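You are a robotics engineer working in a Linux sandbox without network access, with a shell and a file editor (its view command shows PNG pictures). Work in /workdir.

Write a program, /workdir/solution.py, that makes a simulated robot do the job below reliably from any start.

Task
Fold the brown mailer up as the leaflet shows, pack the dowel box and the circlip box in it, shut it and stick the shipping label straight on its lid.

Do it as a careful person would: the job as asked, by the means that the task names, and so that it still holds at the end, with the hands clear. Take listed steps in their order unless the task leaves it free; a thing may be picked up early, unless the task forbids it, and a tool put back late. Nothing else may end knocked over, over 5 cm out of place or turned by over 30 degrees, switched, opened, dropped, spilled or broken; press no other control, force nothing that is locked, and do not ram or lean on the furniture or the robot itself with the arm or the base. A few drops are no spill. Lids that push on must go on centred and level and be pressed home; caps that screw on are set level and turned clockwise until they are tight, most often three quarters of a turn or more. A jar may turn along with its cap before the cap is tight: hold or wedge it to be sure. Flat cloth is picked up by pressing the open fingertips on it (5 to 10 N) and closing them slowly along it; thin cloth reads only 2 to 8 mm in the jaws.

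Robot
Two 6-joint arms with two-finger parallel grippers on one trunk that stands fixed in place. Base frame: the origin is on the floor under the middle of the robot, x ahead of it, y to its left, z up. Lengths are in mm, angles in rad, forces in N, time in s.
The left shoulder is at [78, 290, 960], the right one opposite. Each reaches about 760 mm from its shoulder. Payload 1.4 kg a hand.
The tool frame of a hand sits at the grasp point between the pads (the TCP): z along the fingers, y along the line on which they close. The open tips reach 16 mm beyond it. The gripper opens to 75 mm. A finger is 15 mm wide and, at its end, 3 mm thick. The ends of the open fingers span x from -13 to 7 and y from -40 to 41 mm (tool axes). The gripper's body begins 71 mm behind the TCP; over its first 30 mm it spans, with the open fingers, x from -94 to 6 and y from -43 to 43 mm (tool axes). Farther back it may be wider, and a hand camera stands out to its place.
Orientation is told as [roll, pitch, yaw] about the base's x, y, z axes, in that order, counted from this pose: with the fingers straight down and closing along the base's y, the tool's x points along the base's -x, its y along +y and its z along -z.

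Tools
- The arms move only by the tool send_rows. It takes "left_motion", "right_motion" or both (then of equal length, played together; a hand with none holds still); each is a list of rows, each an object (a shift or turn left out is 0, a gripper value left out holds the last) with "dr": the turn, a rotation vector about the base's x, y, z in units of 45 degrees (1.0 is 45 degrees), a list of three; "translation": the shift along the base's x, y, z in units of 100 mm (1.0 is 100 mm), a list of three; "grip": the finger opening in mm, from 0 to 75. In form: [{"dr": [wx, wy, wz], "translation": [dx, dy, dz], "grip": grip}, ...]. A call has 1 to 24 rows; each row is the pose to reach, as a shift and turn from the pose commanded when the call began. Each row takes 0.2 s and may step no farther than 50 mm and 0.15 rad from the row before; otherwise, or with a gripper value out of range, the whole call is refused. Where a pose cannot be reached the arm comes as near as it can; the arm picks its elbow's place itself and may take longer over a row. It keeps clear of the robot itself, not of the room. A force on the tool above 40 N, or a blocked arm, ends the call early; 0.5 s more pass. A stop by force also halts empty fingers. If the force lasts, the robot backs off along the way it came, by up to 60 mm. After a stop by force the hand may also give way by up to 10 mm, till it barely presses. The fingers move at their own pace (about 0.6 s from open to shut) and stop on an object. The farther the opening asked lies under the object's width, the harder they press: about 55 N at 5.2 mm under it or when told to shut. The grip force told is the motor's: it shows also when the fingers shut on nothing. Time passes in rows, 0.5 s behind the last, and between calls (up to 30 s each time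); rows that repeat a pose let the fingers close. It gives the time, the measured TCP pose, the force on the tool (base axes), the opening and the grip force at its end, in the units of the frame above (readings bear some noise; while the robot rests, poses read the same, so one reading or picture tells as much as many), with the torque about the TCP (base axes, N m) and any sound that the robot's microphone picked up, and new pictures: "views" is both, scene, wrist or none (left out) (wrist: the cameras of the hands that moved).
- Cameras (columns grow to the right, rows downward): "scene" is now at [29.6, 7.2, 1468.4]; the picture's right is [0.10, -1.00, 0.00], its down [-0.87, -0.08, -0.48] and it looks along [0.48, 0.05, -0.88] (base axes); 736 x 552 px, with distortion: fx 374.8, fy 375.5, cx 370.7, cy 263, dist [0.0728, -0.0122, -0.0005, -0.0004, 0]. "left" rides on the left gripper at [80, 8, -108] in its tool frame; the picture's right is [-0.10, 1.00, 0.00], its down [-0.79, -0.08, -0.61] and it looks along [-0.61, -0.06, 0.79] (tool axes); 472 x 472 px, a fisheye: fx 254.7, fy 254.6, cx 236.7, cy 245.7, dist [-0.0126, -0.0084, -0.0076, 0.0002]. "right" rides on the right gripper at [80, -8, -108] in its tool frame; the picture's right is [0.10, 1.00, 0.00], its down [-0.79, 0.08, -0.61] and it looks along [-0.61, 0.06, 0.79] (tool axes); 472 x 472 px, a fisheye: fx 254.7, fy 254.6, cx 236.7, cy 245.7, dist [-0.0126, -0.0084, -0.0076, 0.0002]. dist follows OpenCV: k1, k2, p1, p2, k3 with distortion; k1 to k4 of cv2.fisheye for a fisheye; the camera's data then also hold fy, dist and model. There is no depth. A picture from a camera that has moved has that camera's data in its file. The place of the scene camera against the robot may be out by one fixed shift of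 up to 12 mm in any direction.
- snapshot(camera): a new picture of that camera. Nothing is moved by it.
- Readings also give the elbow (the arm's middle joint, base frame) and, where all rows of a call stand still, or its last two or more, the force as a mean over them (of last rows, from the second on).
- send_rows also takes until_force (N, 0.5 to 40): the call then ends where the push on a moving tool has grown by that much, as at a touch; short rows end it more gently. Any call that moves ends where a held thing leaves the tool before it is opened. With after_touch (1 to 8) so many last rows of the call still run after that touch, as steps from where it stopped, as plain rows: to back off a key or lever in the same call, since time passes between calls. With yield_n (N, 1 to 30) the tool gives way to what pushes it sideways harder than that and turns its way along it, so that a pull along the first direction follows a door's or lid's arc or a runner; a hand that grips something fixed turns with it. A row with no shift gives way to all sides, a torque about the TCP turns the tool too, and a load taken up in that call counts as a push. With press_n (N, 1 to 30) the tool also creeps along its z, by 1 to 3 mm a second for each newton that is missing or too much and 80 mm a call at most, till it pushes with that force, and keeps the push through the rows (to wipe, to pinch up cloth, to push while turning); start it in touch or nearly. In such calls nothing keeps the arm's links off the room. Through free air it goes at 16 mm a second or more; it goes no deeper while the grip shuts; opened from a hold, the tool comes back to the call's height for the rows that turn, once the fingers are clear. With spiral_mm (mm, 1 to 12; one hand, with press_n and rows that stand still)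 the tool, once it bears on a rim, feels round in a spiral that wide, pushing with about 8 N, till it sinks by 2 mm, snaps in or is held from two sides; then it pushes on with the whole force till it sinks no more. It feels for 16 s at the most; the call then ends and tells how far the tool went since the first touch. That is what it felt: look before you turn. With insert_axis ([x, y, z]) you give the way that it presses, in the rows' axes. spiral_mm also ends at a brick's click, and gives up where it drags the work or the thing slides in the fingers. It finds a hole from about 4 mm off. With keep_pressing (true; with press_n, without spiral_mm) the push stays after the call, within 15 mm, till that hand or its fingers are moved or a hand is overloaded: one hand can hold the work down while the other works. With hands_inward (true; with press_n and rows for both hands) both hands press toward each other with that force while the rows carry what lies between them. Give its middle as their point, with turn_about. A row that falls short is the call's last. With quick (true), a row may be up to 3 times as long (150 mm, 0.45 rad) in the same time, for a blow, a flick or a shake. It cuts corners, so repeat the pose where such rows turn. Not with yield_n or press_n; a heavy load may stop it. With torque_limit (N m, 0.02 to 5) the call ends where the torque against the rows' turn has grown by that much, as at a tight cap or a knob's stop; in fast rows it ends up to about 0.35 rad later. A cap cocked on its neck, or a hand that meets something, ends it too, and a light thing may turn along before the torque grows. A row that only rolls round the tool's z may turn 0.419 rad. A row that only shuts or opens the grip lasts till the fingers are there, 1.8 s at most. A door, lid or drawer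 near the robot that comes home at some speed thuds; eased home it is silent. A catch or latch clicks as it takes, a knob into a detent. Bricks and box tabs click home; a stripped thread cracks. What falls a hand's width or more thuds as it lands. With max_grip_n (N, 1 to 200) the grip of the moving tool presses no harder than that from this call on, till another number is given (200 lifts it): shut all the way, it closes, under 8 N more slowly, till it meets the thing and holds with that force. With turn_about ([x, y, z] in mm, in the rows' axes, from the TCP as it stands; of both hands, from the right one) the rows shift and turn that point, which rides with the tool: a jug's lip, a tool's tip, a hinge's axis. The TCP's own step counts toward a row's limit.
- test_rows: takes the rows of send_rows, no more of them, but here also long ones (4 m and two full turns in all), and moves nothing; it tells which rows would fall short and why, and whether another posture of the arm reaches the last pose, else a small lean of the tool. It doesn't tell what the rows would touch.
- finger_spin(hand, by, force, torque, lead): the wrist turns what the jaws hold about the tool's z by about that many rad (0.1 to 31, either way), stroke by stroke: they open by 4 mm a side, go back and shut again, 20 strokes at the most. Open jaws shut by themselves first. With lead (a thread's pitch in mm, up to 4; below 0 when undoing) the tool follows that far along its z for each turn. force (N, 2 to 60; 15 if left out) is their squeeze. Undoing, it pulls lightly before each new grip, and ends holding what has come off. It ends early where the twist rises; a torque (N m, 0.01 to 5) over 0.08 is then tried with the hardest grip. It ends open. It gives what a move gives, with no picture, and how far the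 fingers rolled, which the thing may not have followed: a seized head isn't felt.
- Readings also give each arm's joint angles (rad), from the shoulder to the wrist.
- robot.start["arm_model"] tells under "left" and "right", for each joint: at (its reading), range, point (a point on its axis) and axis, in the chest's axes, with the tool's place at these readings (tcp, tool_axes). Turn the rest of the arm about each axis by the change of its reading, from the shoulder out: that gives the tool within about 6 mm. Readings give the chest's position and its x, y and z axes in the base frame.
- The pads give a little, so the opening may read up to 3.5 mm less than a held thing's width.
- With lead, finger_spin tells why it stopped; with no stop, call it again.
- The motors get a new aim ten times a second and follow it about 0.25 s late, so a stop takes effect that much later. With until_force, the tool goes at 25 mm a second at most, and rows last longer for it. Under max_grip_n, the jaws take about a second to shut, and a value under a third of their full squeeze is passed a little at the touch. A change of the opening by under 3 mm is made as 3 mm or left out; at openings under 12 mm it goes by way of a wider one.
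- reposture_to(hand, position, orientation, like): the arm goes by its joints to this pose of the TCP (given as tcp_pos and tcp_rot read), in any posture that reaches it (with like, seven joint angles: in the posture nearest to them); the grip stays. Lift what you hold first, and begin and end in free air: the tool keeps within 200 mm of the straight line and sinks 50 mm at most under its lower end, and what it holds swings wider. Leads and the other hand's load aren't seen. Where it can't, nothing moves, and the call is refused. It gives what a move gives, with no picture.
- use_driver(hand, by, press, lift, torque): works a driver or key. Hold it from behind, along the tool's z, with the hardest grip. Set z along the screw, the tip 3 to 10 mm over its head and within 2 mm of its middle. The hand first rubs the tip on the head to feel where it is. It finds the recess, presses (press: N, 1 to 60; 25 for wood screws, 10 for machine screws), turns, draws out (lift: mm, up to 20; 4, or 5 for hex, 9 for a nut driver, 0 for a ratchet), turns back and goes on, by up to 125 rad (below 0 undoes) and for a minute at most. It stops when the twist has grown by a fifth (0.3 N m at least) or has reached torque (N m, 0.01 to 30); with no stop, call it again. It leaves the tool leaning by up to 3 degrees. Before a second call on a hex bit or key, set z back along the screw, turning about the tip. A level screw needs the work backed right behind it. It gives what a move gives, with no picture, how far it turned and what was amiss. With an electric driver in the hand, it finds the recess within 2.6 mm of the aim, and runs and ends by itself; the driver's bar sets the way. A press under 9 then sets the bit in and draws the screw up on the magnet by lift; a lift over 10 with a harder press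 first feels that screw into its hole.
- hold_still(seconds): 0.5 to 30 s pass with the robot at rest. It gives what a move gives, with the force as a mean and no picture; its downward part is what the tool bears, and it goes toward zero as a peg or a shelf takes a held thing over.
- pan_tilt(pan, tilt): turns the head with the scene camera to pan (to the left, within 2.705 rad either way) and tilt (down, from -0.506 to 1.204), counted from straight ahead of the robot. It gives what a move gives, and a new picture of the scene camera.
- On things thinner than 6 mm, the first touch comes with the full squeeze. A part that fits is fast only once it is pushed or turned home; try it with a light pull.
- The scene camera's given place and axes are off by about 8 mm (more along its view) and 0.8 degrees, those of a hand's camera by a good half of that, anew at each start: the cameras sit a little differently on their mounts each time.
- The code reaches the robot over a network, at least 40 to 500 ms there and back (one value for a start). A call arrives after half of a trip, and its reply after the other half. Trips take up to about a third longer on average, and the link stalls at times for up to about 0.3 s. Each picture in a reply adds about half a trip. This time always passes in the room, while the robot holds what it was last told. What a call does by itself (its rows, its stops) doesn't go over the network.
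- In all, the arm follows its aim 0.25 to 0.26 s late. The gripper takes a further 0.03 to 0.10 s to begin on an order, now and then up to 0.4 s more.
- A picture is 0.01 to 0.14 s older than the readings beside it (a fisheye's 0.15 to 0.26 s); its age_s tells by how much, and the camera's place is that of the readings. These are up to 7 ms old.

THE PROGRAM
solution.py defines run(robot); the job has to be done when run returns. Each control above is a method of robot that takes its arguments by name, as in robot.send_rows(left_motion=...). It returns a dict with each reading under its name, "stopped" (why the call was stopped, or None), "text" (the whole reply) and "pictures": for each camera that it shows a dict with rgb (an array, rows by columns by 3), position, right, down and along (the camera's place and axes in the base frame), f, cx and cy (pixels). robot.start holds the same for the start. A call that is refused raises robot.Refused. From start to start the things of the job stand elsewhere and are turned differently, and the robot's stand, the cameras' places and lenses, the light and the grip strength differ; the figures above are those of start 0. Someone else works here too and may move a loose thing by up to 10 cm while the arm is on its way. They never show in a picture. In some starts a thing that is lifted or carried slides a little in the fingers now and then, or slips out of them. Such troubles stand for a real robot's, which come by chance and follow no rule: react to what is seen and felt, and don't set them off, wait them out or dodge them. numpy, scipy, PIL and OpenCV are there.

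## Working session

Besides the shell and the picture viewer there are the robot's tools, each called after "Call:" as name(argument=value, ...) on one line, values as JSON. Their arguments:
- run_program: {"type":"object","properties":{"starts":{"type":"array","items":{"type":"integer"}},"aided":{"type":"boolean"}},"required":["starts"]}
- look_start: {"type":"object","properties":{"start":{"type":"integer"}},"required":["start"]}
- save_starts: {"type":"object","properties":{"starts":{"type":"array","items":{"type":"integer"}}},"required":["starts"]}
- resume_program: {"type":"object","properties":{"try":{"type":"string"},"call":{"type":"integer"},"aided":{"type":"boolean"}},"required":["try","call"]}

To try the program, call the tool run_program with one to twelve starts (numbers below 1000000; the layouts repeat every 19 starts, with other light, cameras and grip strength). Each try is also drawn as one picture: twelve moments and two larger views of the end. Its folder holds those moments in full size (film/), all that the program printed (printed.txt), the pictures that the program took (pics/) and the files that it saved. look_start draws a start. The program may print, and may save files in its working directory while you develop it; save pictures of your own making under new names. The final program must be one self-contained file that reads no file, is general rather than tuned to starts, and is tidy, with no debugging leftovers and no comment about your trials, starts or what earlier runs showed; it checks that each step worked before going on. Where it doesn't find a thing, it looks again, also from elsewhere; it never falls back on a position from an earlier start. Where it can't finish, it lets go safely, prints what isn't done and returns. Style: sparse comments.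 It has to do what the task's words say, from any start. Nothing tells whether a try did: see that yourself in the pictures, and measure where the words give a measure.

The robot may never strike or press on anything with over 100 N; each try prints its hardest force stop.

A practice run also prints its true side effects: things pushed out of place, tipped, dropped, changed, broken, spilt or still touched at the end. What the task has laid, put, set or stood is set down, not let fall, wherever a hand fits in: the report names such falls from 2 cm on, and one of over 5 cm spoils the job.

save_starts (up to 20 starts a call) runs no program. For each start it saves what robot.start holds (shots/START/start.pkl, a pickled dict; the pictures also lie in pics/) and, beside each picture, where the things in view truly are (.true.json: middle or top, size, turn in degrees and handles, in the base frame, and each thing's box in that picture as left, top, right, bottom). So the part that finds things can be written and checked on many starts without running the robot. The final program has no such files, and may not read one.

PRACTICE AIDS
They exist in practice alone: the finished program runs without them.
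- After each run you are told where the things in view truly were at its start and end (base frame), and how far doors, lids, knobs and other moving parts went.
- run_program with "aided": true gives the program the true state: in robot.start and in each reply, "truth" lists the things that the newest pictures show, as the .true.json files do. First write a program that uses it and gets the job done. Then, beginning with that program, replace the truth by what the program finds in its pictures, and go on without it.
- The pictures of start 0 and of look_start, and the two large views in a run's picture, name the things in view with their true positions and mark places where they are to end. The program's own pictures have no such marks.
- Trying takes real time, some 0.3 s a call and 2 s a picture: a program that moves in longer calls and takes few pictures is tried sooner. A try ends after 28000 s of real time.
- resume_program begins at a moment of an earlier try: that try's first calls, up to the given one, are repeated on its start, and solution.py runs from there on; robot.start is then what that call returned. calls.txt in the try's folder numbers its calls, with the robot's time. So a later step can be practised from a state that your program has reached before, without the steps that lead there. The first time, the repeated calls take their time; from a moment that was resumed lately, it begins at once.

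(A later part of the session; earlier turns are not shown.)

```bash
cd /workdir; ls; ls dev; wc -l dev/*.py; cat solution.py
```

```text
dev
mont.py
pics
runs
shots
show.py
solution.py
start0
v
__pycache__
arm.py
body.py
cal0.pkl
drv0.py
dry.py
eard.py
exp.py
flat.py
geo.py
kin.py
lay.py
mail.py
pl.py
seen.py
steps.py
  104 dev/arm.py
   20 dev/body.py
   65 dev/drv0.py
   48 dev/dry.py
   25 dev/eard.py
   12 dev/exp.py
   31 dev/flat.py
   38 dev/geo.py
   41 dev/kin.py
   12 dev/lay.py
   30 dev/mail.py
    9 dev/pl.py
   15 dev/seen.py
  208 dev/steps.py
  658 total
import sys; sys.path.insert(0,'/workdir/dev')
from steps import *
@wrap
def run(d):
    d.truth(None); latch(d,-1); d.snap('scene')
```

```bash
cd /workdir; cat dev/arm.py dev/geo.py dev/kin.py
```

```text
from kin import *
import pickle,glob,os,re
np.set_printoptions(precision=1,suppress=True,linewidth=220)
KP=np.array([80,80,80,12,10,10.])
TIP=np.array([0,0,16.]); CA=np.array([7,0,16.])
OTHER={'left':'right','right':'left'}
def vec(*a): return np.array(a,float)
def sind(a): return np.sin(np.radians(a))
def cosd(a): return np.cos(np.radians(a))
class Arms:
    def __init__(s,robot):
        s.robot=robot; s.r=robot.start; s.cmd={h:readT(s.r,h) for h in SIDE}; s.log=[]; s.n=0; s.A={}; s.H={}
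        s.cal=pickle.load(open('/workdir/dev/cal0.pkl','rb')); s.F=np.eye(4)
        if s.r['time_s']>0: s.restore()
    def key(s,r): return np.r_[r['left_joint angles'],r['right_joint angles'],r['time_s']*.002]
    def restore(s):
        best=(9,)
        for f in sorted(glob.glob('/workdir/runs/*/cmd.pkl'))[::-1][:40]:
            for k,c,n,F,*H in pickle.load(open(f,'rb')):
                e=abs(k-s.key(s.r)).max()
                if e<best[0]-1e-4: best=(e,c,n,F,f,H)
        e,s.cmd,s.n,s.F,f,H=best; s.H=dict(H[0]) if H else {}; print('restored',e,s.n,f)
    def note(s,r):
        s.n+=1; s.r={**s.r,**r}; s.r['pictures']=r.get('pictures',{})
        s.log.append(dict(r=s.r,cmd=dict(s.cmd),n=s.n,F=s.F,H=dict(s.H)))
        for t in r.get('truth',[]):
            if 'now' in t: s.A[''.join(w[0] for w in t['name'].split()[2:]) if t['name'].count(' ')>2 else 'lid']=t['now']
        odd=[l for l in r['text'].split('\n') if not l.startswith(('time_s','left_','right_','chest','head','stops so far','left joints','right joints'))]
        if odd and odd!=[''] and 'tcp' in r['text']: print(s.n,'!!',' | '.join(odd)[:260])
    def save(s):
        pickle.dump([(s.key(l['r']),l['cmd'],l['n'],l['F'],l['H']) for l in s.log],open('cmd.pkl','wb'))
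        pickle.dump([l for l in s.log if l['r']['pictures']],open('log.pkl','wb'))
    def snap(s,c): s.note(s.robot.snapshot(camera=c)); return s.r['pictures'][c]
    def true(s,h,q):
        c=s.cal[h]; return T_(None,c['base'])@fk(h,q+c['off']+FLEX*grav(h,q))
    def now(s,h): return s.true(h,joints(s.r,h))
    def aim(s,h,T,F=None,at=TIP):
        c=s.cal[h]; q=ik(h,T_(None,-c['base'])@T)
        assert q is not None,('unreach',h,T[:3,3])
        dq=-c['off']-FLEX*grav(h,q)
        if F is not None:
            J=jac(h,q); e=J.T@np.r_[F,np.cross(T[:3,:3]@at,F)]/1000/KP; x=J@e
            k=max(1,abs(e).max()/.225)
            if k>1.08: print('clamp',h,round(k,2))
            dq=dq+e/k
        q=q+dq
        if min((q-LO).min(),(HI-q).min())<0 or q[2]<.4: print('LIMIT',h,T[:3,3].round(),np.degrees(q).round())
        if F is not None and type(s.robot).__name__=='Fake': return s.aim(h,T)
        return fk(h,q)
    def place(s,p,ori,at=TIP): return s.F@T_(rz(np.pi/2))@pose(rz(-np.pi/2)@np.array(p,float),*ori)@T_(None,-np.array(at,float))
    def W(s,h,p,ori,at=TIP,F=None):
        return s.aim(h,s.place(p,ori,at),None if F is None else s.F[:3,:3]@np.array(F,float),np.array(at,float))
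    def go(s,views='none',grip=None,step=40,hold=0,turn=.14,redo=2,**k):
        paths={h:k.pop(h) for h in SIDE if h in k}
        paths={h:(v if isinstance(v,list) else [v]) for h,v in paths.items()}
        prev=dict(s.cmd); seq={h:[] for h in paths}; gs=[]
        M=len(next(iter(paths.values()))); grips=grip if isinstance(grip,list) else [grip]*M; g0=None
        for i in range(M):
            n=1
            for h in paths:
                A,B=prev[h],paths[h][i]
                n=max(n,int(np.ceil(max(np.linalg.norm(B[:3,3]-A[:3,3])/(step[i] if isinstance(step,list) else step),np.linalg.norm(logR(B[:3,:3]@A[:3,:3].T))/turn))))
            for h in paths:
                A,B=prev[h],paths[h][i]; w=logR(B[:3,:3]@A[:3,:3].T)
                seq[h]+=[T_(rv(w*j/n)@A[:3,:3],A[:3,3]+(B[:3,3]-A[:3,3])*j/n) for j in range(1,n+1)]; prev[h]=B
            g=grips[i]; gs+=[g if g is None or g0 is None else g0+(g-g0)*j/n for j in range(1,n+1)]; g0=g
        for h in seq: seq[h]+=[seq[h][-1]]*hold
        gs+=[gs[-1]]*hold
        for a in range(0,len(gs),24):
            arg={}
            for h in seq:
                C=s.cmd[h]
                arg[h+'_motion']=[dict(translation=((T[:3,3]-C[:3,3])/100).tolist(),dr=(logR(T[:3,:3]@C[:3,:3].T)/(np.pi/4)).tolist(),**({} if g is None else {'grip':float(g)})) for T,g in zip(seq[h][a:a+24],gs[a:a+24])]
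                s.cmd[h]=seq[h][a:a+24][-1]
            r=s.robot.send_rows(views=views if a+24>=len(gs) else 'none',**arg,**k)
            for h in SIDE:
                if 'now the measured' in r['text'] or h+' hand out of reach' in r['text']: s.cmd[h]=readT(r,h)
            s.note(r)
            if r['stopped']:
                if 'held thing left' in r['text'] and redo: return s.go(views,gs[-1],step=6,hold=hold,redo=redo-1,**{h:paths[h][-1] for h in paths},**k)
                break
        return s.r
    def resync(s,h,T):
        if type(s.robot).__name__=='Fake': return s.go(**{h:T})
        r=s.robot.reposture_to(hand=h,position=T[:3,3].tolist(),orientation=Rot.from_matrix(T[:3,:3]@R0).as_euler('xyz').tolist()); s.cmd[h]=T; s.note(r); print(r['text'][-300:],T[:3,3],r[h+'_tcp_pos'])
    def route(s,h,T,z=900):
        A=s.cmd[h]; up=lambda X:T_(X[:3,:3],[X[0,3],X[1,3],max(X[2,3],z)])
        qa,qb=ik(h,up(A)),ik(h,up(T))
        mid=[up(fk(h,qa+(qb-qa)*t)) for t in np.linspace(0,1,max(2,int(abs(qb-qa).max()/.13)+2))]
        return mid+[T]
    def travel(s,h,T,z=900,**k): return s.go(**{h:s.route(h,T,z)},**k)
    def truth(s,cam='scene'):
        if cam: s.snap(cam)
        for t in s.r['truth']:
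            if t['name']=='brown mailer':
                s.F=T_(rz(np.radians(t['yaw'])),[*t['centre'][:2],740])
                if s.log: s.log[-1]['F']=s.F
        return s.F
    def rep(s,tag,h=None,at=TIP):
        o=f'{s.n} {tag}'
        if h: o+=f" p{tf(inv(s.F)@s.now(h),at)} f{s.F[:3,:3].T@s.r[h+'_force']} g{s.r[h+'_finger_gap']}"
        for t in s.r.get('truth',[]):
            if t['name']=='brown mailer': o+=f" M{t['centre'][0]:.0f},{t['centre'][1]:.0f},{t['centre'][2]:.0f},{t['yaw']:.0f},{t['tilt']}"
        print(o,' '.join(f'{k}={v:.0f}' for k,v in s.A.items() if abs(v)>1.5))
import numpy as np, cv2, json
from scipy.spatial.transform import Rotation as Rot
def loadpic(path):
    d=json.load(open(path[:-4]+'.json'))
    d={k:(np.array(v,float) if isinstance(v,list) else v) for k,v in d.items()}
    d['rgb']=cv2.imread(path)[:,:,::-1].copy()
    return d
def T_(R=None,p=None):
    T=np.eye(4)
    if R is not None: T[:3,:3]=R
    if p is not None: T[:3,3]=p
    return T
def ortho(R):
    u,_,v=np.linalg.svd(R); return u@v
def camT(pic): return T_(ortho(np.array([pic['right'],pic['down'],pic['along']],float).T),pic['position'])
def inv(T): return T_(T[:3,:3].T,-T[:3,:3].T@T[:3,3])
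def tf(T,P): return np.asarray(P,float)@T[:3,:3].T+T[:3,3]
def rv(w): return Rot.from_rotvec(w).as_matrix()
def rz(a): return rv([0,0,a])
def projc(pic,Q):
    k=pic['dist']; x,y,z=Q[...,0],Q[...,1],Q[...,2]
    if pic['model']=='fisheye':
        r=np.hypot(x,y)+1e-9; t=np.arctan2(r,z); t2=t*t
        s=t*(1+t2*(k[0]+t2*(k[1]+t2*(k[2]+t2*k[3]))))/r
        s=np.where(t>1.35,1e3/r,s)
        a,b=x*s,y*s
    else:
        z=np.maximum(z,1e-3); a,b=x/z,y/z; r2=np.minimum(a*a+b*b,2.5)
        s=1+r2*(k[0]+r2*(k[1]+r2*k[4]))
        a,b=a*s+2*k[2]*a*b+k[3]*(r2+2*a*a), b*s+k[2]*(r2+2*b*b)+2*k[3]*a*b
    return np.stack([pic['f']*a+pic['cx'],pic['fy']*b+pic['cy']],-1)
def proj(pic,P,T=None):
    return projc(pic,tf(inv(camT(pic) if T is None else T),P))
def rect(pic,F,xr,yr,s,T=None):
    xs=np.arange(xr[0],xr[1],1/s); ys=np.arange(yr[1],yr[0],-1/s)
    X,Y=np.meshgrid(xs,ys); P=np.stack([X,Y,0*X],-1)
    uv=proj(pic,tf(F,P),T).astype(np.float32)
    return cv2.remap(pic['rgb'],uv[...,0],uv[...,1],cv2.INTER_CUBIC)
from geo import *
R0=np.diag([-1.,1,-1])
SIDE={'left':1,'right':-1}
LO=np.array([-2.5,-1.535,0.035,-1.535,-1.535,-2.059]); HI=np.array([2.5,2.059,3.054,1.535,1.535,2.059])
def rx(a): c,s=np.cos(a),np.sin(a); return np.array([[1,0,0],[0,c,-s],[0,s,c]])
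def ry(a): c,s=np.cos(a),np.sin(a); return np.array([[c,0,s],[0,1,0],[-s,0,c]])
def rz(a): c,s=np.cos(a),np.sin(a); return np.array([[c,-s,0],[s,c,0],[0,0,1]])
def logR(R): return Rot.from_matrix(R).as_rotvec()
def joints(r,h):
    a=r[h+'_joint angles']; s=SIDE[h]
    return np.array([-s*a[0],a[1],a[3],a[4],s*(a[5]-np.pi/2),s*a[6]])
def chain(h,q):
    Y=rz(q[0]); b=np.array([60,300.*SIDE[h],960]); sh=b+Y[:,0]*20
    el=sh+Y@ry(q[1])@[0,0,264]
    wp=el+Y@ry(q[1]+q[2]-np.pi/2)@[245,0,60]
    A=Y@ry(q[1]+q[2]+q[3]-np.pi); w=wp-74*A[:,2]
    B=A@rx(q[4]); R=B@rz(q[5])@R0
    return np.array([b,sh,el,wp,w,w]),np.array([[0,0,1],Y[:,1],Y[:,1],Y[:,1],A[:,0],B[:,2]]),T_(R,w+R@[44,0,166.3])
def fk(h,q): return chain(h,q)[2]
def jac(h,q):
    p,a,T=chain(h,q); return np.vstack([np.cross(a,T[:3,3]-p).T,a.T])
def ik(h,T):
    R=T[:3,:3]; w=T[:3,3]-R@[44,0,166.3]-[60,300.*SIDE[h],960]
    q0=np.arctan2(w[1],w[0]); M=rz(-q0)@R@R0
    q4=np.arcsin(np.clip(-M[1,2],-1,1)); pit=np.arctan2(M[0,2],M[2,2]); q5=np.arctan2(M[1,0],M[1,1])
    x=np.hypot(w[0],w[1])-20+74*np.sin(pit); z=w[2]+74*np.cos(pit)
    L=np.hypot(245,60); d=np.hypot(x,z); c=(d*d-264**2-L*L)/(2*264*L)
    if abs(c)>1: return None
    e=np.arccos(c); q1=np.arctan2(x,z)-np.arctan2(L*np.sin(e),264+L*c); q2=e+np.arctan2(60,245)
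    return np.array([q0,q1,q2,pit+np.pi-q1-q2,q4,q5])
def margin(h,T):
    q=ik(h,T)
    if q is None: return -1.
    return min((q-LO).min(),(HI-q).min(),q[2]-0.35)
def readT(r,h): return T_(Rot.from_euler('xyz',r[h+'_tcp_rot']).as_matrix()@R0,r[h+'_tcp_pos'])
def pose(p,yaw=0,pitch=0,roll=0): return T_(rz(np.radians(yaw))@ry(np.radians(pitch))@rx(np.radians(roll))@R0,p)
def grav(h,q):
    p,a,T=chain(h,q)
    c=np.array([(p[1]+p[2])/2,(p[2]+p[3])/2,(p[3]+p[4])/2,p[4],tf(T,[-40,0,-100])]); m=np.array([1.2,.85,.4,.35,.55])
    return np.array([0]+[np.cross(((c[j-1:]-p[j])*m[j-1:,None]).sum(0),[0,0,-9.81e-3])@a[j] for j in range(1,6)])
FLEX=np.array([1.5,1.5,1.5,12,12,12])*1e-3
```

```bash
cd /workdir; cat dev/steps.py
```

```text
from arm import *
import time
V='none'
def drag(d,G,pts,f=6,gain=1.45):
    F0=d.F; c=np.mean([pts[h] for h in pts],0)
    a=logR(G[:3,:3]@F0[:3,:3].T)[2]*gain; p0=tf(F0,c); p1=p0+(tf(G,c)-p0)*gain; n=int(abs(a)/.1)+1
    at=lambda h,t:p0+(p1-p0)*t+rz(a*t)@(tf(F0,pts[h])-p0)
    P=lambda h,t,z,F=None:d.aim(h,pose(at(h,t)+[0,0,z],-50*SIDE[h],-20)@T_(None,-CA),F,CA)
    u=lambda h,t:(lambda v:v/(np.linalg.norm(v)+1e-9))(at(h,t+.01)-at(h,t))
    d.go(**{h:[P(h,0,40),P(h,0,10)] for h in pts},grip=0)
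    d.go(**{h:[P(h,0,-2),P(h,0,0,vec(0,0,-f))]+[P(h,t,0,u(h,t)*f*.5+[0,0,-f]) for t in np.linspace(0,1,n+1)]+[P(h,1,0,vec(0,0,-1)),P(h,1,25)] for h in pts},step=[5,8]+[14]*(n+3)); d.rep('dragged')
    if type(d.robot).__name__=='Fake': d.robot.tr[0].update(centre=G[:3,3],yaw=np.degrees(np.arctan2(G[1,0],G[0,0])))
    d.truth(None)
def press(d,h,p,ori,f,at=CA):
    p=np.array(p,float)
    d.go(**{h:[d.W(h,p-[0,0,2],ori,at),d.W(h,p,ori,at,[0,0,-f*.55])]},step=[5,12],hold=1)
    J=jac(h,joints(d.r,h))[2]/1000
    if type(d.robot).__name__!='Fake': p=p+[0,0,(d.r[h+'_force'][2]-f*.55)*(J*J/KP).sum()*1000]
    d.H[h]=(p,ori,at,f); d.go(**{h:held(d,h)},step=15,hold=1); d.rep(f'hold {p[2]:.1f}',h,at)
def held(d,h,F=(0,0,0)):
    p,ori,at,f=d.H[h]; return d.W(h,p,ori,at,vec(*F)-[0,0,f])
def hold(d,h,p,ori,f=20,g=0,z=830):
    d.go(**{h:d.route(h,d.W(h,vec(*p)+[0,0,12],ori,CA),z)},grip=g); press(d,h,p,ori,f)
def release(d,h,up=30):
    p,ori,at,f=d.H.pop(h); d.go(**{h:[d.W(h,p,ori,at),d.W(h,p+[0,0,up],ori,at)]},step=20)
def wrap(body):
    def run(robot):
        d=Arms(robot); t=time.time()
        try: body(d)
        finally: d.save(); print('real',round(time.time()-t))
    return run
def hook(d,h,E,U,N,yaw,s,a0,g=30,f=7,dn=8,p0=16,p1=-18,z=830):
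    """E(a) edge point, U(a) outward, N(a) fold direction. Returns at, ori."""
    B=vec(-13,-g/2*s,13); ori=(yaw+7*s,p0,12*s); e=E(0); out=U(0)
    d.go(**{h:d.route(h,d.W(h,e+out*7+[0,0,12],ori,B),z)},grip=g)
    d.go(**{h:[d.W(h,e+out*7-[0,0,1],ori,B),d.W(h,e+out*7,ori,B,[0,0,-dn*.85])]},step=[5,7])
    F0=-out*f; P=[(e,F0*.5+[0,0,-dn]),(e,F0+[0,0,-dn]),(e,F0+[0,0,-dn*.85]),(e,F0+[0,0,-dn*.4])]+[(E(a0*t),-U(a0*t)*f+N(a0*t)*t) for t in(.1,.35,.65,1)]
    d.go(**{h:[d.W(h,p,ori,B,F) for p,F in P]},step=20,views=V); d.rep('pick',h,B)
    p,F=P[-1]; O=[(yaw+7*s-5*s*t,p0+(p1-p0)*t,(12+4*t)*s) for t in(.2,.4,.6,.8,1)]+[(yaw-4*s,p1,16*s),(yaw-9*s,p1,16*s)]
    d.go(**{h:[d.W(h,p,o,B,F) for o in O]},step=20,views=V); d.rep('walk',h,B)
    return vec(7,-g/2*s,7),O[-1]
NF=lambda a:vec(0,sind(a),cosd(a)); UF=lambda a:vec(0,-cosd(a),sind(a))
NB=lambda a:vec(0,-sind(a),cosd(a)); UB=lambda a:vec(0,cosd(a),sind(a))
def pad(g,s=1): return vec(7,-g/2*s,16)
def tilt_floor(d):
    h='left'; X=-52; E=lambda a,r=168.5:vec(X,54,0)+UF(a)*r; g=30
    if 'right' not in d.H: hold(d,'right',(15,92,3),(88,-33,18),18)
    at,ori=hook(d,h,E,UF,NF,-90,1,6.5)
    for aa in((10,14,18,22,28,36),(44,52,60,70,80,92)):
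        d.go(left=[d.W(h,E(a)-[0,0,np.clip((a-30)*.3,0,13)],(-99+9*t,-18-14*t,16-12*t),at,-UF(a)*np.interp(a,(10,25,50,80),(6,4,3,0))+NF(a)*2) for a in aa for t in [np.clip((a-28)/42,0,1)]],step=20,hold=1); d.rep('up',h,at)
        if d.A.get('bw',9)<5: return 1
    p=E(92)-[0,0,22]; ori=(-90,-32,0)
    d.go(left=[d.W(h,p,ori,pad(g)) for g in(30,15,3)],grip=[30,15,0],hold=3); d.rep('grip',h,CA)
def lower_floor(d):
    h='left'; X=-52; ori=(-90,-32,0)
    release(d,'right',25); d.go(right=[d.W('right',(170,110,130),(80,-25,0),CA),d.W('right',(270,20,150),(70,-20,0),CA)])
    G=lambda a:vec(X,54,1.5)+UF(a)*108+[0,0,41]
    for aa in((80,70,60,50),(40,30,20,10,3,0)):
        d.go(left=[d.W(h,G(a),ori,CA,[0,0,-np.interp(a,(0,30,70,90),(3,3,5,2))]) for a in aa],step=12,hold=1); d.rep('down',h,CA)
def flat_front(d):
    h='left'; X=-52; d.truth(None); at=pad(30)
    hold(d,'right',(62,32,3),(85,-33,12),20,z=860)
    d.go(left=[d.W(h,vec(X,-55.5,44),(-90,-30,0),pad(g)) for g in(3,16,30)],grip=[3,16,30],hold=1)
    P=lambda a,r=42:vec(X,-54,1.5)+UF(a)*r-NF(a)*2; O=lambda a:(-90,-30,np.clip((a-90)*.5,0,15))
    d.go(left=[d.W(h,P(a),O(a),at,NF(a)*n) for a,n in((90,3),(105,4.5),(120,5.5),(135,6.5))],step=15,hold=1); d.rep('over',h,at)
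    d.go(left=[d.W(h,P(a),O(a),at,F) for a,F in((145,(0,4.5,-9)),(152,(0,4.5,-15)))],step=8,hold=2); d.rep('over',h,at)
    d.note(d.robot.hold_still(seconds=6)); d.rep('dwell',h,at)
    d.go(left=[d.W(h,P(a),O(a),at,NF(a)*f) for a,f in((135,4),(115,2),(95,0))],step=25); d.rep('front')
    d.truth(None); p=vec(X,-57,42); o=(-90,-30,4)
    d.go(left=[d.W(h,p,o,pad(g)) for g in(30,15,3)],grip=[30,15,0],hold=3)
    d.H[h]=(p,o,CA,10); d.go(left=held(d,h),step=8); d.rep('L holds',h,CA)
    release(d,'right')
def flat_back(d):
    h='right'; d.truth(None); X=76; r=86
    def G(a,b): return vec(X,54,1.5)+UB(a)*61+UB(b)*r
    def O(b,p=-50):
        R=rx(np.radians(b-90))@rz(np.pi)@ry(np.radians(p)); y,p,r=np.degrees(Rot.from_matrix(rz(-np.pi/2)@R).as_euler('ZYX')); return y,p,r
    Z=vec(0,0,0); out=lambda b:vec(1,0,0)*sind(50)+UB(b)*cosd(50)
    d.go(right=[d.W(h,(150,20,90),(85,-33,0),CA),d.W(h,G(37,37)+out(42)*70+[25,0,0],O(42),Z),d.W(h,G(37,37),O(42),Z)],grip=[0,70,70],hold=1,views='wrist'); d.rep('at lid',h,Z)
    d.go(right=[d.W(h,G(42,42),O(42),Z)]*2,grip=[30,0],hold=4); d.rep('gripped',h,Z)
    for aa in(((55,55,-3,-1.5),(70,70,-3,-3),(85,85,-2.5,-5),(97,97,-1.5,-7)),((110,98,-3.5,-13),(125,96,-1,-16)),((138,94,1,-16),),((149,92,2,-20),)):
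        d.go(right=[d.W(h,G(a,b),O(b),Z,[0,y,z]) for a,b,y,z in aa],step=12,hold=1); d.rep(f'back {G(*aa[-1][:2])}',h,Z)
    d.note(d.robot.hold_still(seconds=6)); d.rep('dwell',h,Z)
    d.go(right=[d.W(h,G(a,b),O(b),Z,[0,0,-f]) for a,b,f in((140,90,10),(120,80,6),(100,68,3),(88,60,2))],step=12,hold=1); d.rep('returned',h,Z)
    d.go(right=[d.W(h,G(88,60),O(60),Z)]*2+[d.W(h,G(88,60)+out(60)*70+[25,0,0],O(60),Z)],grip=[20,60,60],step=25,views='scene'); d.rep('free')
TC=vec(-3,0,15)
def eo(s,t,u,v,z,dl,p,lean): return vec(s*u,-t*v,z),(s*(90-t*dl),p,-s*t*lean)
def ear(d,s,t,dwell=3):
    h='right' if s>0 else 'left'
    def W(w,e=None,f=0): return d.W(h,*eo(s,t,*w),TC,None if e is None else vec(-s*sind(e),-t*cosd(e),0)*f)
    if t<0: A=[W((175,-25,70,0,-30,10)),W((165,-70,24,0,-30,8)),W((145,-86,20,0,-30,5)),W((124,-84,18,0,-30,3))]; B=[W((124,-55,16,0,-30,0),20,1),W((122,-35,14,0,-30,0),50,1)]
    else: A=[W((155,-60,95,0,-33,25)),W((140,-78,58,0,-33,25)),W((128,-86,32,0,-33,25))]; B=[W((126,-68,32,0,-33,20),5,1),W((123,-53,25,0,-35,5),25,1),W((120,-36,15,0,-33,-3),50,1)]
    d.go(**{h:A},grip=0,step=30); d.rep('before',h,TC)
    d.go(**{h:B},step=14); d.rep('ear 50',h,TC)
    d.go(**{h:[W((112,-22,13,-10,-30,0),75,1),W((92,-19,12,-20,-33,12),100,1)]},step=14); d.rep('ear 100',h,TC)
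    d.go(**{h:[W((76,-19,12,-25,-33,22),120,1),W((64,-25,12,-25,-33,22),135,1.5),W((57,-30,12,-25,-33,22),145,1.5)]},step=14,hold=1); d.rep('ear end',h,TC)
    d.note(d.robot.hold_still(seconds=dwell)); d.rep('dwell',h,TC)
    d.go(**{h:[W((72,-19,13,-22,-33,20)),W((95,-16,13,-20,-33,15)),W((125,-10,16,-10,-33,10)),W((135,-10,80,0,-30,10))]},step=25); d.rep('left')
def carry(d,h,x,y,a):
    p,o,at,f=d.H[h]; F0=d.F; F1=T_(rz(np.radians(a)),[x,y,740]); w=logR(F1[:3,:3]@F0[:3,:3].T); P=[]
    for t in np.linspace(0,1,6):
        d.F=T_(rv(w*t)@F0[:3,:3],F0[:3,3]+(F1[:3,3]-F0[:3,3])*t); P.append(d.W(h,p,o,at,[0,0,-1.5]))
    d.go(**{h:P+[held(d,h)]},step=12,hold=1); d.rep('carried',h,at)
    if type(d.robot).__name__=='Fake': d.robot.tr[0].update(centre=F1[:3,3],yaw=a)
def gripwall(d,s,X,pit=-30,f=10,roll=-4):
    h='right' if s>0 else 'left'; p=vec(X*s,-55+roll*.7,42); o=(90*s,pit,roll*s)
    d.go(**{h:[d.W(h,p+[0,0,45],o,CA),d.W(h,p,o,CA)]},grip=30,step=25); d.go(**{h:[d.W(h,p,o,CA)]},grip=0,hold=3)
    d.H[h]=(p,o,CA,f); d.go(**{h:held(d,h)},step=8); d.rep('wall held',h,CA)
def unstraddle(d,h):
    p,o,at,f=d.H.pop(h); d.go(**{h:[d.W(h,p,o,at),d.W(h,p+[0,0,12],o,at),d.W(h,p+[0,0,85],o,at)]},grip=[58,40,40],step=22)
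def unwall(d,h):
    p,o,at,f=d.H.pop(h); d.go(**{h:[d.W(h,p,o,at)]*2+[d.W(h,p+[0,0,40],o,at)]},grip=[10,24,24],step=20)
def straddle(d,s,X=35,pit=-33):
    h='right' if s>0 else 'left'; o=(90*s,pit,0)
    d.go(**{h:[d.W(h,(X*s,0,85),o,CA),d.W(h,(X*s,0,40),o,CA),d.W(h,(X*s,0,14),o,CA)]},grip=[40,50,58],step=25); press(d,h,(X*s,0,3),o,20)
def eul(R): return tuple(np.degrees(Rot.from_matrix(R).as_euler('ZYX')))
def so(roll,pit=-20): return eul(rx(np.radians(roll))@ry(np.radians(pit)))
def raise_side(d,s):
    h='right' if s>0 else 'left'; o=OTHER[h]; g=36; Y=8
    U=lambda a:vec(s*cosd(a),0,sind(a)); N=lambda a:vec(-s*sind(a),0,cosd(a)); E=lambda a,r=127.5:vec(88*s,Y,0)+U(a)*r
    d.go(**{o:held(d,o,(2*s,0,0))})
    hook(d,h,E,U,N,0,s,8.5,g=g,f=6,z=850); at=pad(g,s)
    P=lambda X,z,r,f:d.W(h,(X*s,-10,z),so(r*s),at,(-f*s,0,f*.2))
    d.go(**{h:[P(209,13,22,5),P(205,17,30,4),P(198,22,35,3),P(188,27,35,3),P(178,30,35,3)]},step=10,hold=1); d.rep('curl',h,at)
    G=lambda a,b,F=None:d.W(h,vec(88*s,-10,1.5)+U(a)*61.5+U((a+b)/2)*6.5+U(b)*30,so((90-b)*s),CA,F)
    d.go(**{h:[G(8,55)]},grip=0,step=6,hold=3); d.rep('grip',h,CA)
    for aa in(((20,58),(35,64),(50,72)),((65,80),(80,88),(92,96))):
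        d.go(**{h:[G(a,b,N(a)*3.5) for a,b in aa]},step=12,hold=1); d.rep('up',h,CA)
    d.go(**{o:held(d,o)})
def roll_in(d,s):
    h='right' if s>0 else 'left'; o=OTHER[h]
    U=lambda a:vec(s*cosd(a),0,sind(a)); N=lambda a:vec(-s*sind(a),0,cosd(a))
    G=lambda a,b,F=None,r=30:d.W(h,vec(88*s,-10,1.5)+U(a)*61.5+U((a+b)/2)*6.5+U(b)*r,so((90-b)*s),CA,F)
    d.go(**{h:[G(75,85),G(58,72)]},step=14); d.go(**{h:[G(58,72),G(58,72),G(58,72,r=80)]},grip=[10,30,30],step=20); d.rep('let go',h,CA)
    def I(X,z,r,g,F=None): return d.W(h,(X*s,-10,z),so(r*s),pad(g,-s),F)
    d.go(**{h:[I(185,128,25,62),I(182,80,25,62)]},grip=62,step=25); d.rep('behind',h,pad(62,-s))
    d.go(**{h:[I(X,z,25,62,N(b)*f) for X,z,b,f in((155,88,70,.5),(125,99,85,1),(95,104,105,1.5),(66,98,130,2.5))]},step=14,hold=1); d.rep('over',h,pad(62,-s))
    d.go(**{h:[I(50,84,20,60,N(155)*3),I(42,66,12,54,N(175)*3)]},grip=[60,54],step=8,hold=1); d.rep('flat',h,pad(54,-s))
    for pp in(((15,6),(30,2),(45,0)),((60,0),(75,0))):
        X=[80-43*cosd(p) for p,r in pp]
        d.go(**{h:[I(x,63-43*sind(p),r,91-x,(0,0,-2*cosd(p))) for x,(p,r) in zip(X,pp)]},grip=[91-x for x in X],step=7,hold=1); d.rep('down',h,CA)
    d.go(**{h:[d.W(h,(84.75*s,-10,17),so(0),CA)]},grip=0,step=4,hold=4); d.rep('squeezed',h,CA); d.snap('scene')

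def gripears(d,s):
    h='right' if s>0 else 'left'; o=so(0,-20); P=lambda X,z:d.W(h,(X*s,-10,z),o,CA)
    d.go(**{h:[P(110,100),P(92,75),P(92,28)]},grip=50,step=25); d.rep('over ears',h,CA)
    d.go(**{h:[P(86,28)]},grip=0,hold=5,max_grip_n=4); d.rep('light',h,CA)
    d.go(**{h:[P(85,12)]},step=3,hold=1); d.rep('slid',h,CA)
    d.go(**{h:[P(85,12)]},grip=0,hold=3,max_grip_n=200); d.rep('firm',h,CA)
    p=tf(inv(d.F)@d.now(h),CA); d.H[h]=(vec(85*s,-10,p[2] if type(d.robot).__name__!='Fake' else 12),o,CA,15); d.go(**{h:held(d,h)},step=6,hold=1); d.rep('ears held',h,CA)
def upright(d,s,a0=76):
    h='right' if s>0 else 'left'
    def G(a,X=87,up=0): return d.W(h,vec(X*s,54,1.5+up)+rx(np.radians(a-90))@vec(0,-42,20),so(0,-28-(a-92)),CA)
    d.go(**{h:[G(a0,100,75),G(a0,90,50),G(a0,90)]},grip=40,step=25)
    d.go(**{h:[G(a0)]},grip=0,hold=3); d.rep('ear gripped',h,CA)
    d.go(**{h:[G(85,85),G(94,84)]},step=3,hold=2); d.rep('upright',h,CA)
    d.go(**{h:[G(94,84),G(94,84),G(94,86,70)]},grip=[10,30,30],step=20); d.rep('let go',h,CA)
def LG(s,a,b,X=76,r=86): return vec(X*s,54,1.5)+UB(a)*61+UB(b)*r
def LOR(s,b,p=-50): return eul(rz(-np.pi/2)@rx(np.radians(b-90))@rz(np.pi if s>0 else 0)@ry(np.radians(p)))
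def griplid(d,s,a0,b0,a1=91,b1=62,f=6,p=-55):
    h='right' if s>0 else 'left'; Z=vec(0,0,0); out=vec(s,0,0)*sind(-p)+UB(b0)*cosd(p)
    d.go(**{h:[d.W(h,(170*s,20,120),(90*s,-33,0),CA),d.W(h,LG(s,a0,b0)+out*45+[45*s,0,0],LOR(s,b0,p),Z),d.W(h,LG(s,a0,b0),LOR(s,b0,p),Z)]},grip=[30,60,60],hold=1); d.rep('at lid',h,Z)
    d.go(**{h:[d.W(h,LG(s,a0,b0),LOR(s,b0,p),Z)]*2},grip=[30,0],hold=3); d.rep('gripped',h,Z)
    at=tf(inv(inv(d.F)@d.place(LG(s,a1,b1),LOR(s,b1,p),Z)),LG(s,a1,b1,r=0))
    d.H[h]=(LG(s,a1,b1,r=0),LOR(s,b1,p),at,f); d.go(**{h:held(d,h,(0,-1.5,0))},step=6,hold=2); d.rep('lid held',h,at)
def BE(s,a,X=105,r=38,pit=-42): return vec(X*s,54,1.5)+UB(a)*r-NB(a)*3, eul(rx(np.radians(a-90))@rz(np.pi/2*s)@ry(np.radians(pit)))
def holdside(d,s,f=12):
    h='right' if s>0 else 'left'; p=vec(85*s,-12,35); o=so(0,-20)
    d.go(**{h:d.route(h,d.W(h,p+[0,0,55],o,CA),850)},grip=36); d.go(**{h:[d.W(h,p,o,CA)]},step=20); d.go(**{h:[d.W(h,p,o,CA)]},grip=0,hold=3)
    d.H[h]=(p,o,CA,f); d.go(**{h:held(d,h)},step=8); d.rep('side held',h,CA)
def roll2(d,s):
    h='right' if s>0 else 'left'
    U=lambda a:vec(s*cosd(a),0,sind(a)); N=lambda a:vec(-s*sind(a),0,cosd(a))
    G=lambda a,b,F=None,r=30:d.W(h,vec(88*s,-10,1.5)+U(a)*61.5+U((a+b)/2)*6.5+U(b)*r,so((90-b)*s),CA,F)
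    d.go(**{h:[G(75,85),G(58,72)]},step=14); d.go(**{h:[G(58,72),G(58,72),G(58,72,r=80)]},grip=[10,30,30],step=20); d.rep('let go',h,CA)
    def I(X,z,r,g,F=None,Y=-10,p=-20): return d.W(h,(X*s,Y,z),so(r*s,p),pad(g,-s),F)
    d.go(**{h:[I(185,128,25,62),I(182,80,25,62)]},grip=62,step=25); d.rep('behind',h,pad(62,-s))
    d.go(**{h:[I(X,z,25,62,N(b)*f) for X,z,b,f in((155,88,70,.5),(125,99,85,1),(95,104,105,1.5),(66,98,130,2.5))]},step=14,hold=1); d.rep('over',h,pad(62,-s))
    d.go(**{h:[I(50,84,20,60,N(155)*3),I(42,66,12,54,N(175)*3)]},grip=[60,54],step=8,hold=1); d.rep('flat',h,pad(54,-s))
    P=((40,52,6,51,-5,-24),(46,40,0,47,2,-30),(56,33,-5,39,10,-38),(66,26,-5,29,20,-46))
    d.go(**{h:[I(X,z,r,g,None,Y,p) for X,z,r,g,Y,p in P]},grip=[p[3] for p in P],step=7,hold=1); d.rep('down',h,pad(29,-s))
    latch(d,s)
def latch(d,s):
    h='right' if s>0 else 'left'
    def I(z,F=None,X=84.75): return d.W(h,(X*s,20,z),so(-s,-46),CA,F)
    for k in range(3):
        d.go(**{h:[I(24)]},grip=0,step=6,hold=4); d.rep('squeezed',h,CA)
        d.go(**{h:[I(24)]},grip=8.8,hold=4); d.rep('eased',h,CA); print(d.r[h+'_grip_force'])
        for F in (10,16,22):
            d.go(**{h:[I(14,(0,0,-F))]},step=5,hold=1,redo=0); d.rep('slide',h,CA); print(d.r[h+'_grip_force'])
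            ok='click' in d.r['text']
            if ok or d.r['stopped']: break
        z=tf(inv(d.F)@d.now(h),CA)[2]
        d.go(**{h:[I(z+2)]},step=12,redo=0)
        d.go(**{h:[I(z+4)]*2+[I(28)]},grip=20,step=20)
        if ok: break
    d.go(**{h:[d.W(h,(85*s,0,90),so(0,-35),CA)]},grip=26,step=20); d.rep('opened',h,CA)
import mail
BOX=dict(fw=90,bw=90,row=90,low=90,rwt=80,lwt=80,riw=99,liw=99,rfe=90,lfe=90,rbe=90,lbe=90)
def onpanel(k,A,x,y,s,p):
    z=vec(-s*sind(p),-cosd(p),0); xx=vec(s*cosd(p),-sind(p),0)
    return mail.frames({**BOX,**A})[k]@T_(np.array([xx,np.cross(z,xx),z]).T,[x,y,1.5])@T_(None,-CA)
def wingT(s,lam,om,ahead=0,back=0,w=32,u=50,p=50):
    k='rlw' if s>0 else 'llw'; T=onpanel(k,{'lid':lam,k:om},s*(78+w),115+u,s,p); R=onpanel(k,{'lid':lam,k:om+ahead},0,0,s,p)[:3,:3]
    return T_(R,tf(T,CA))@T_(None,-CA-[0,0,back])
def tuckT(s,lam,th,ahead=0,back=0,X=-12,t=24,p=35):
    T=onpanel('tf',{'lid':lam,'tf':th},s*X,219.5+t,s,p); R=onpanel('tf',{'lid':lam,'tf':th+ahead},0,0,s,p)[:3,:3]
    return T_(R,tf(T,CA))@T_(None,-CA-[0,0,back])
```

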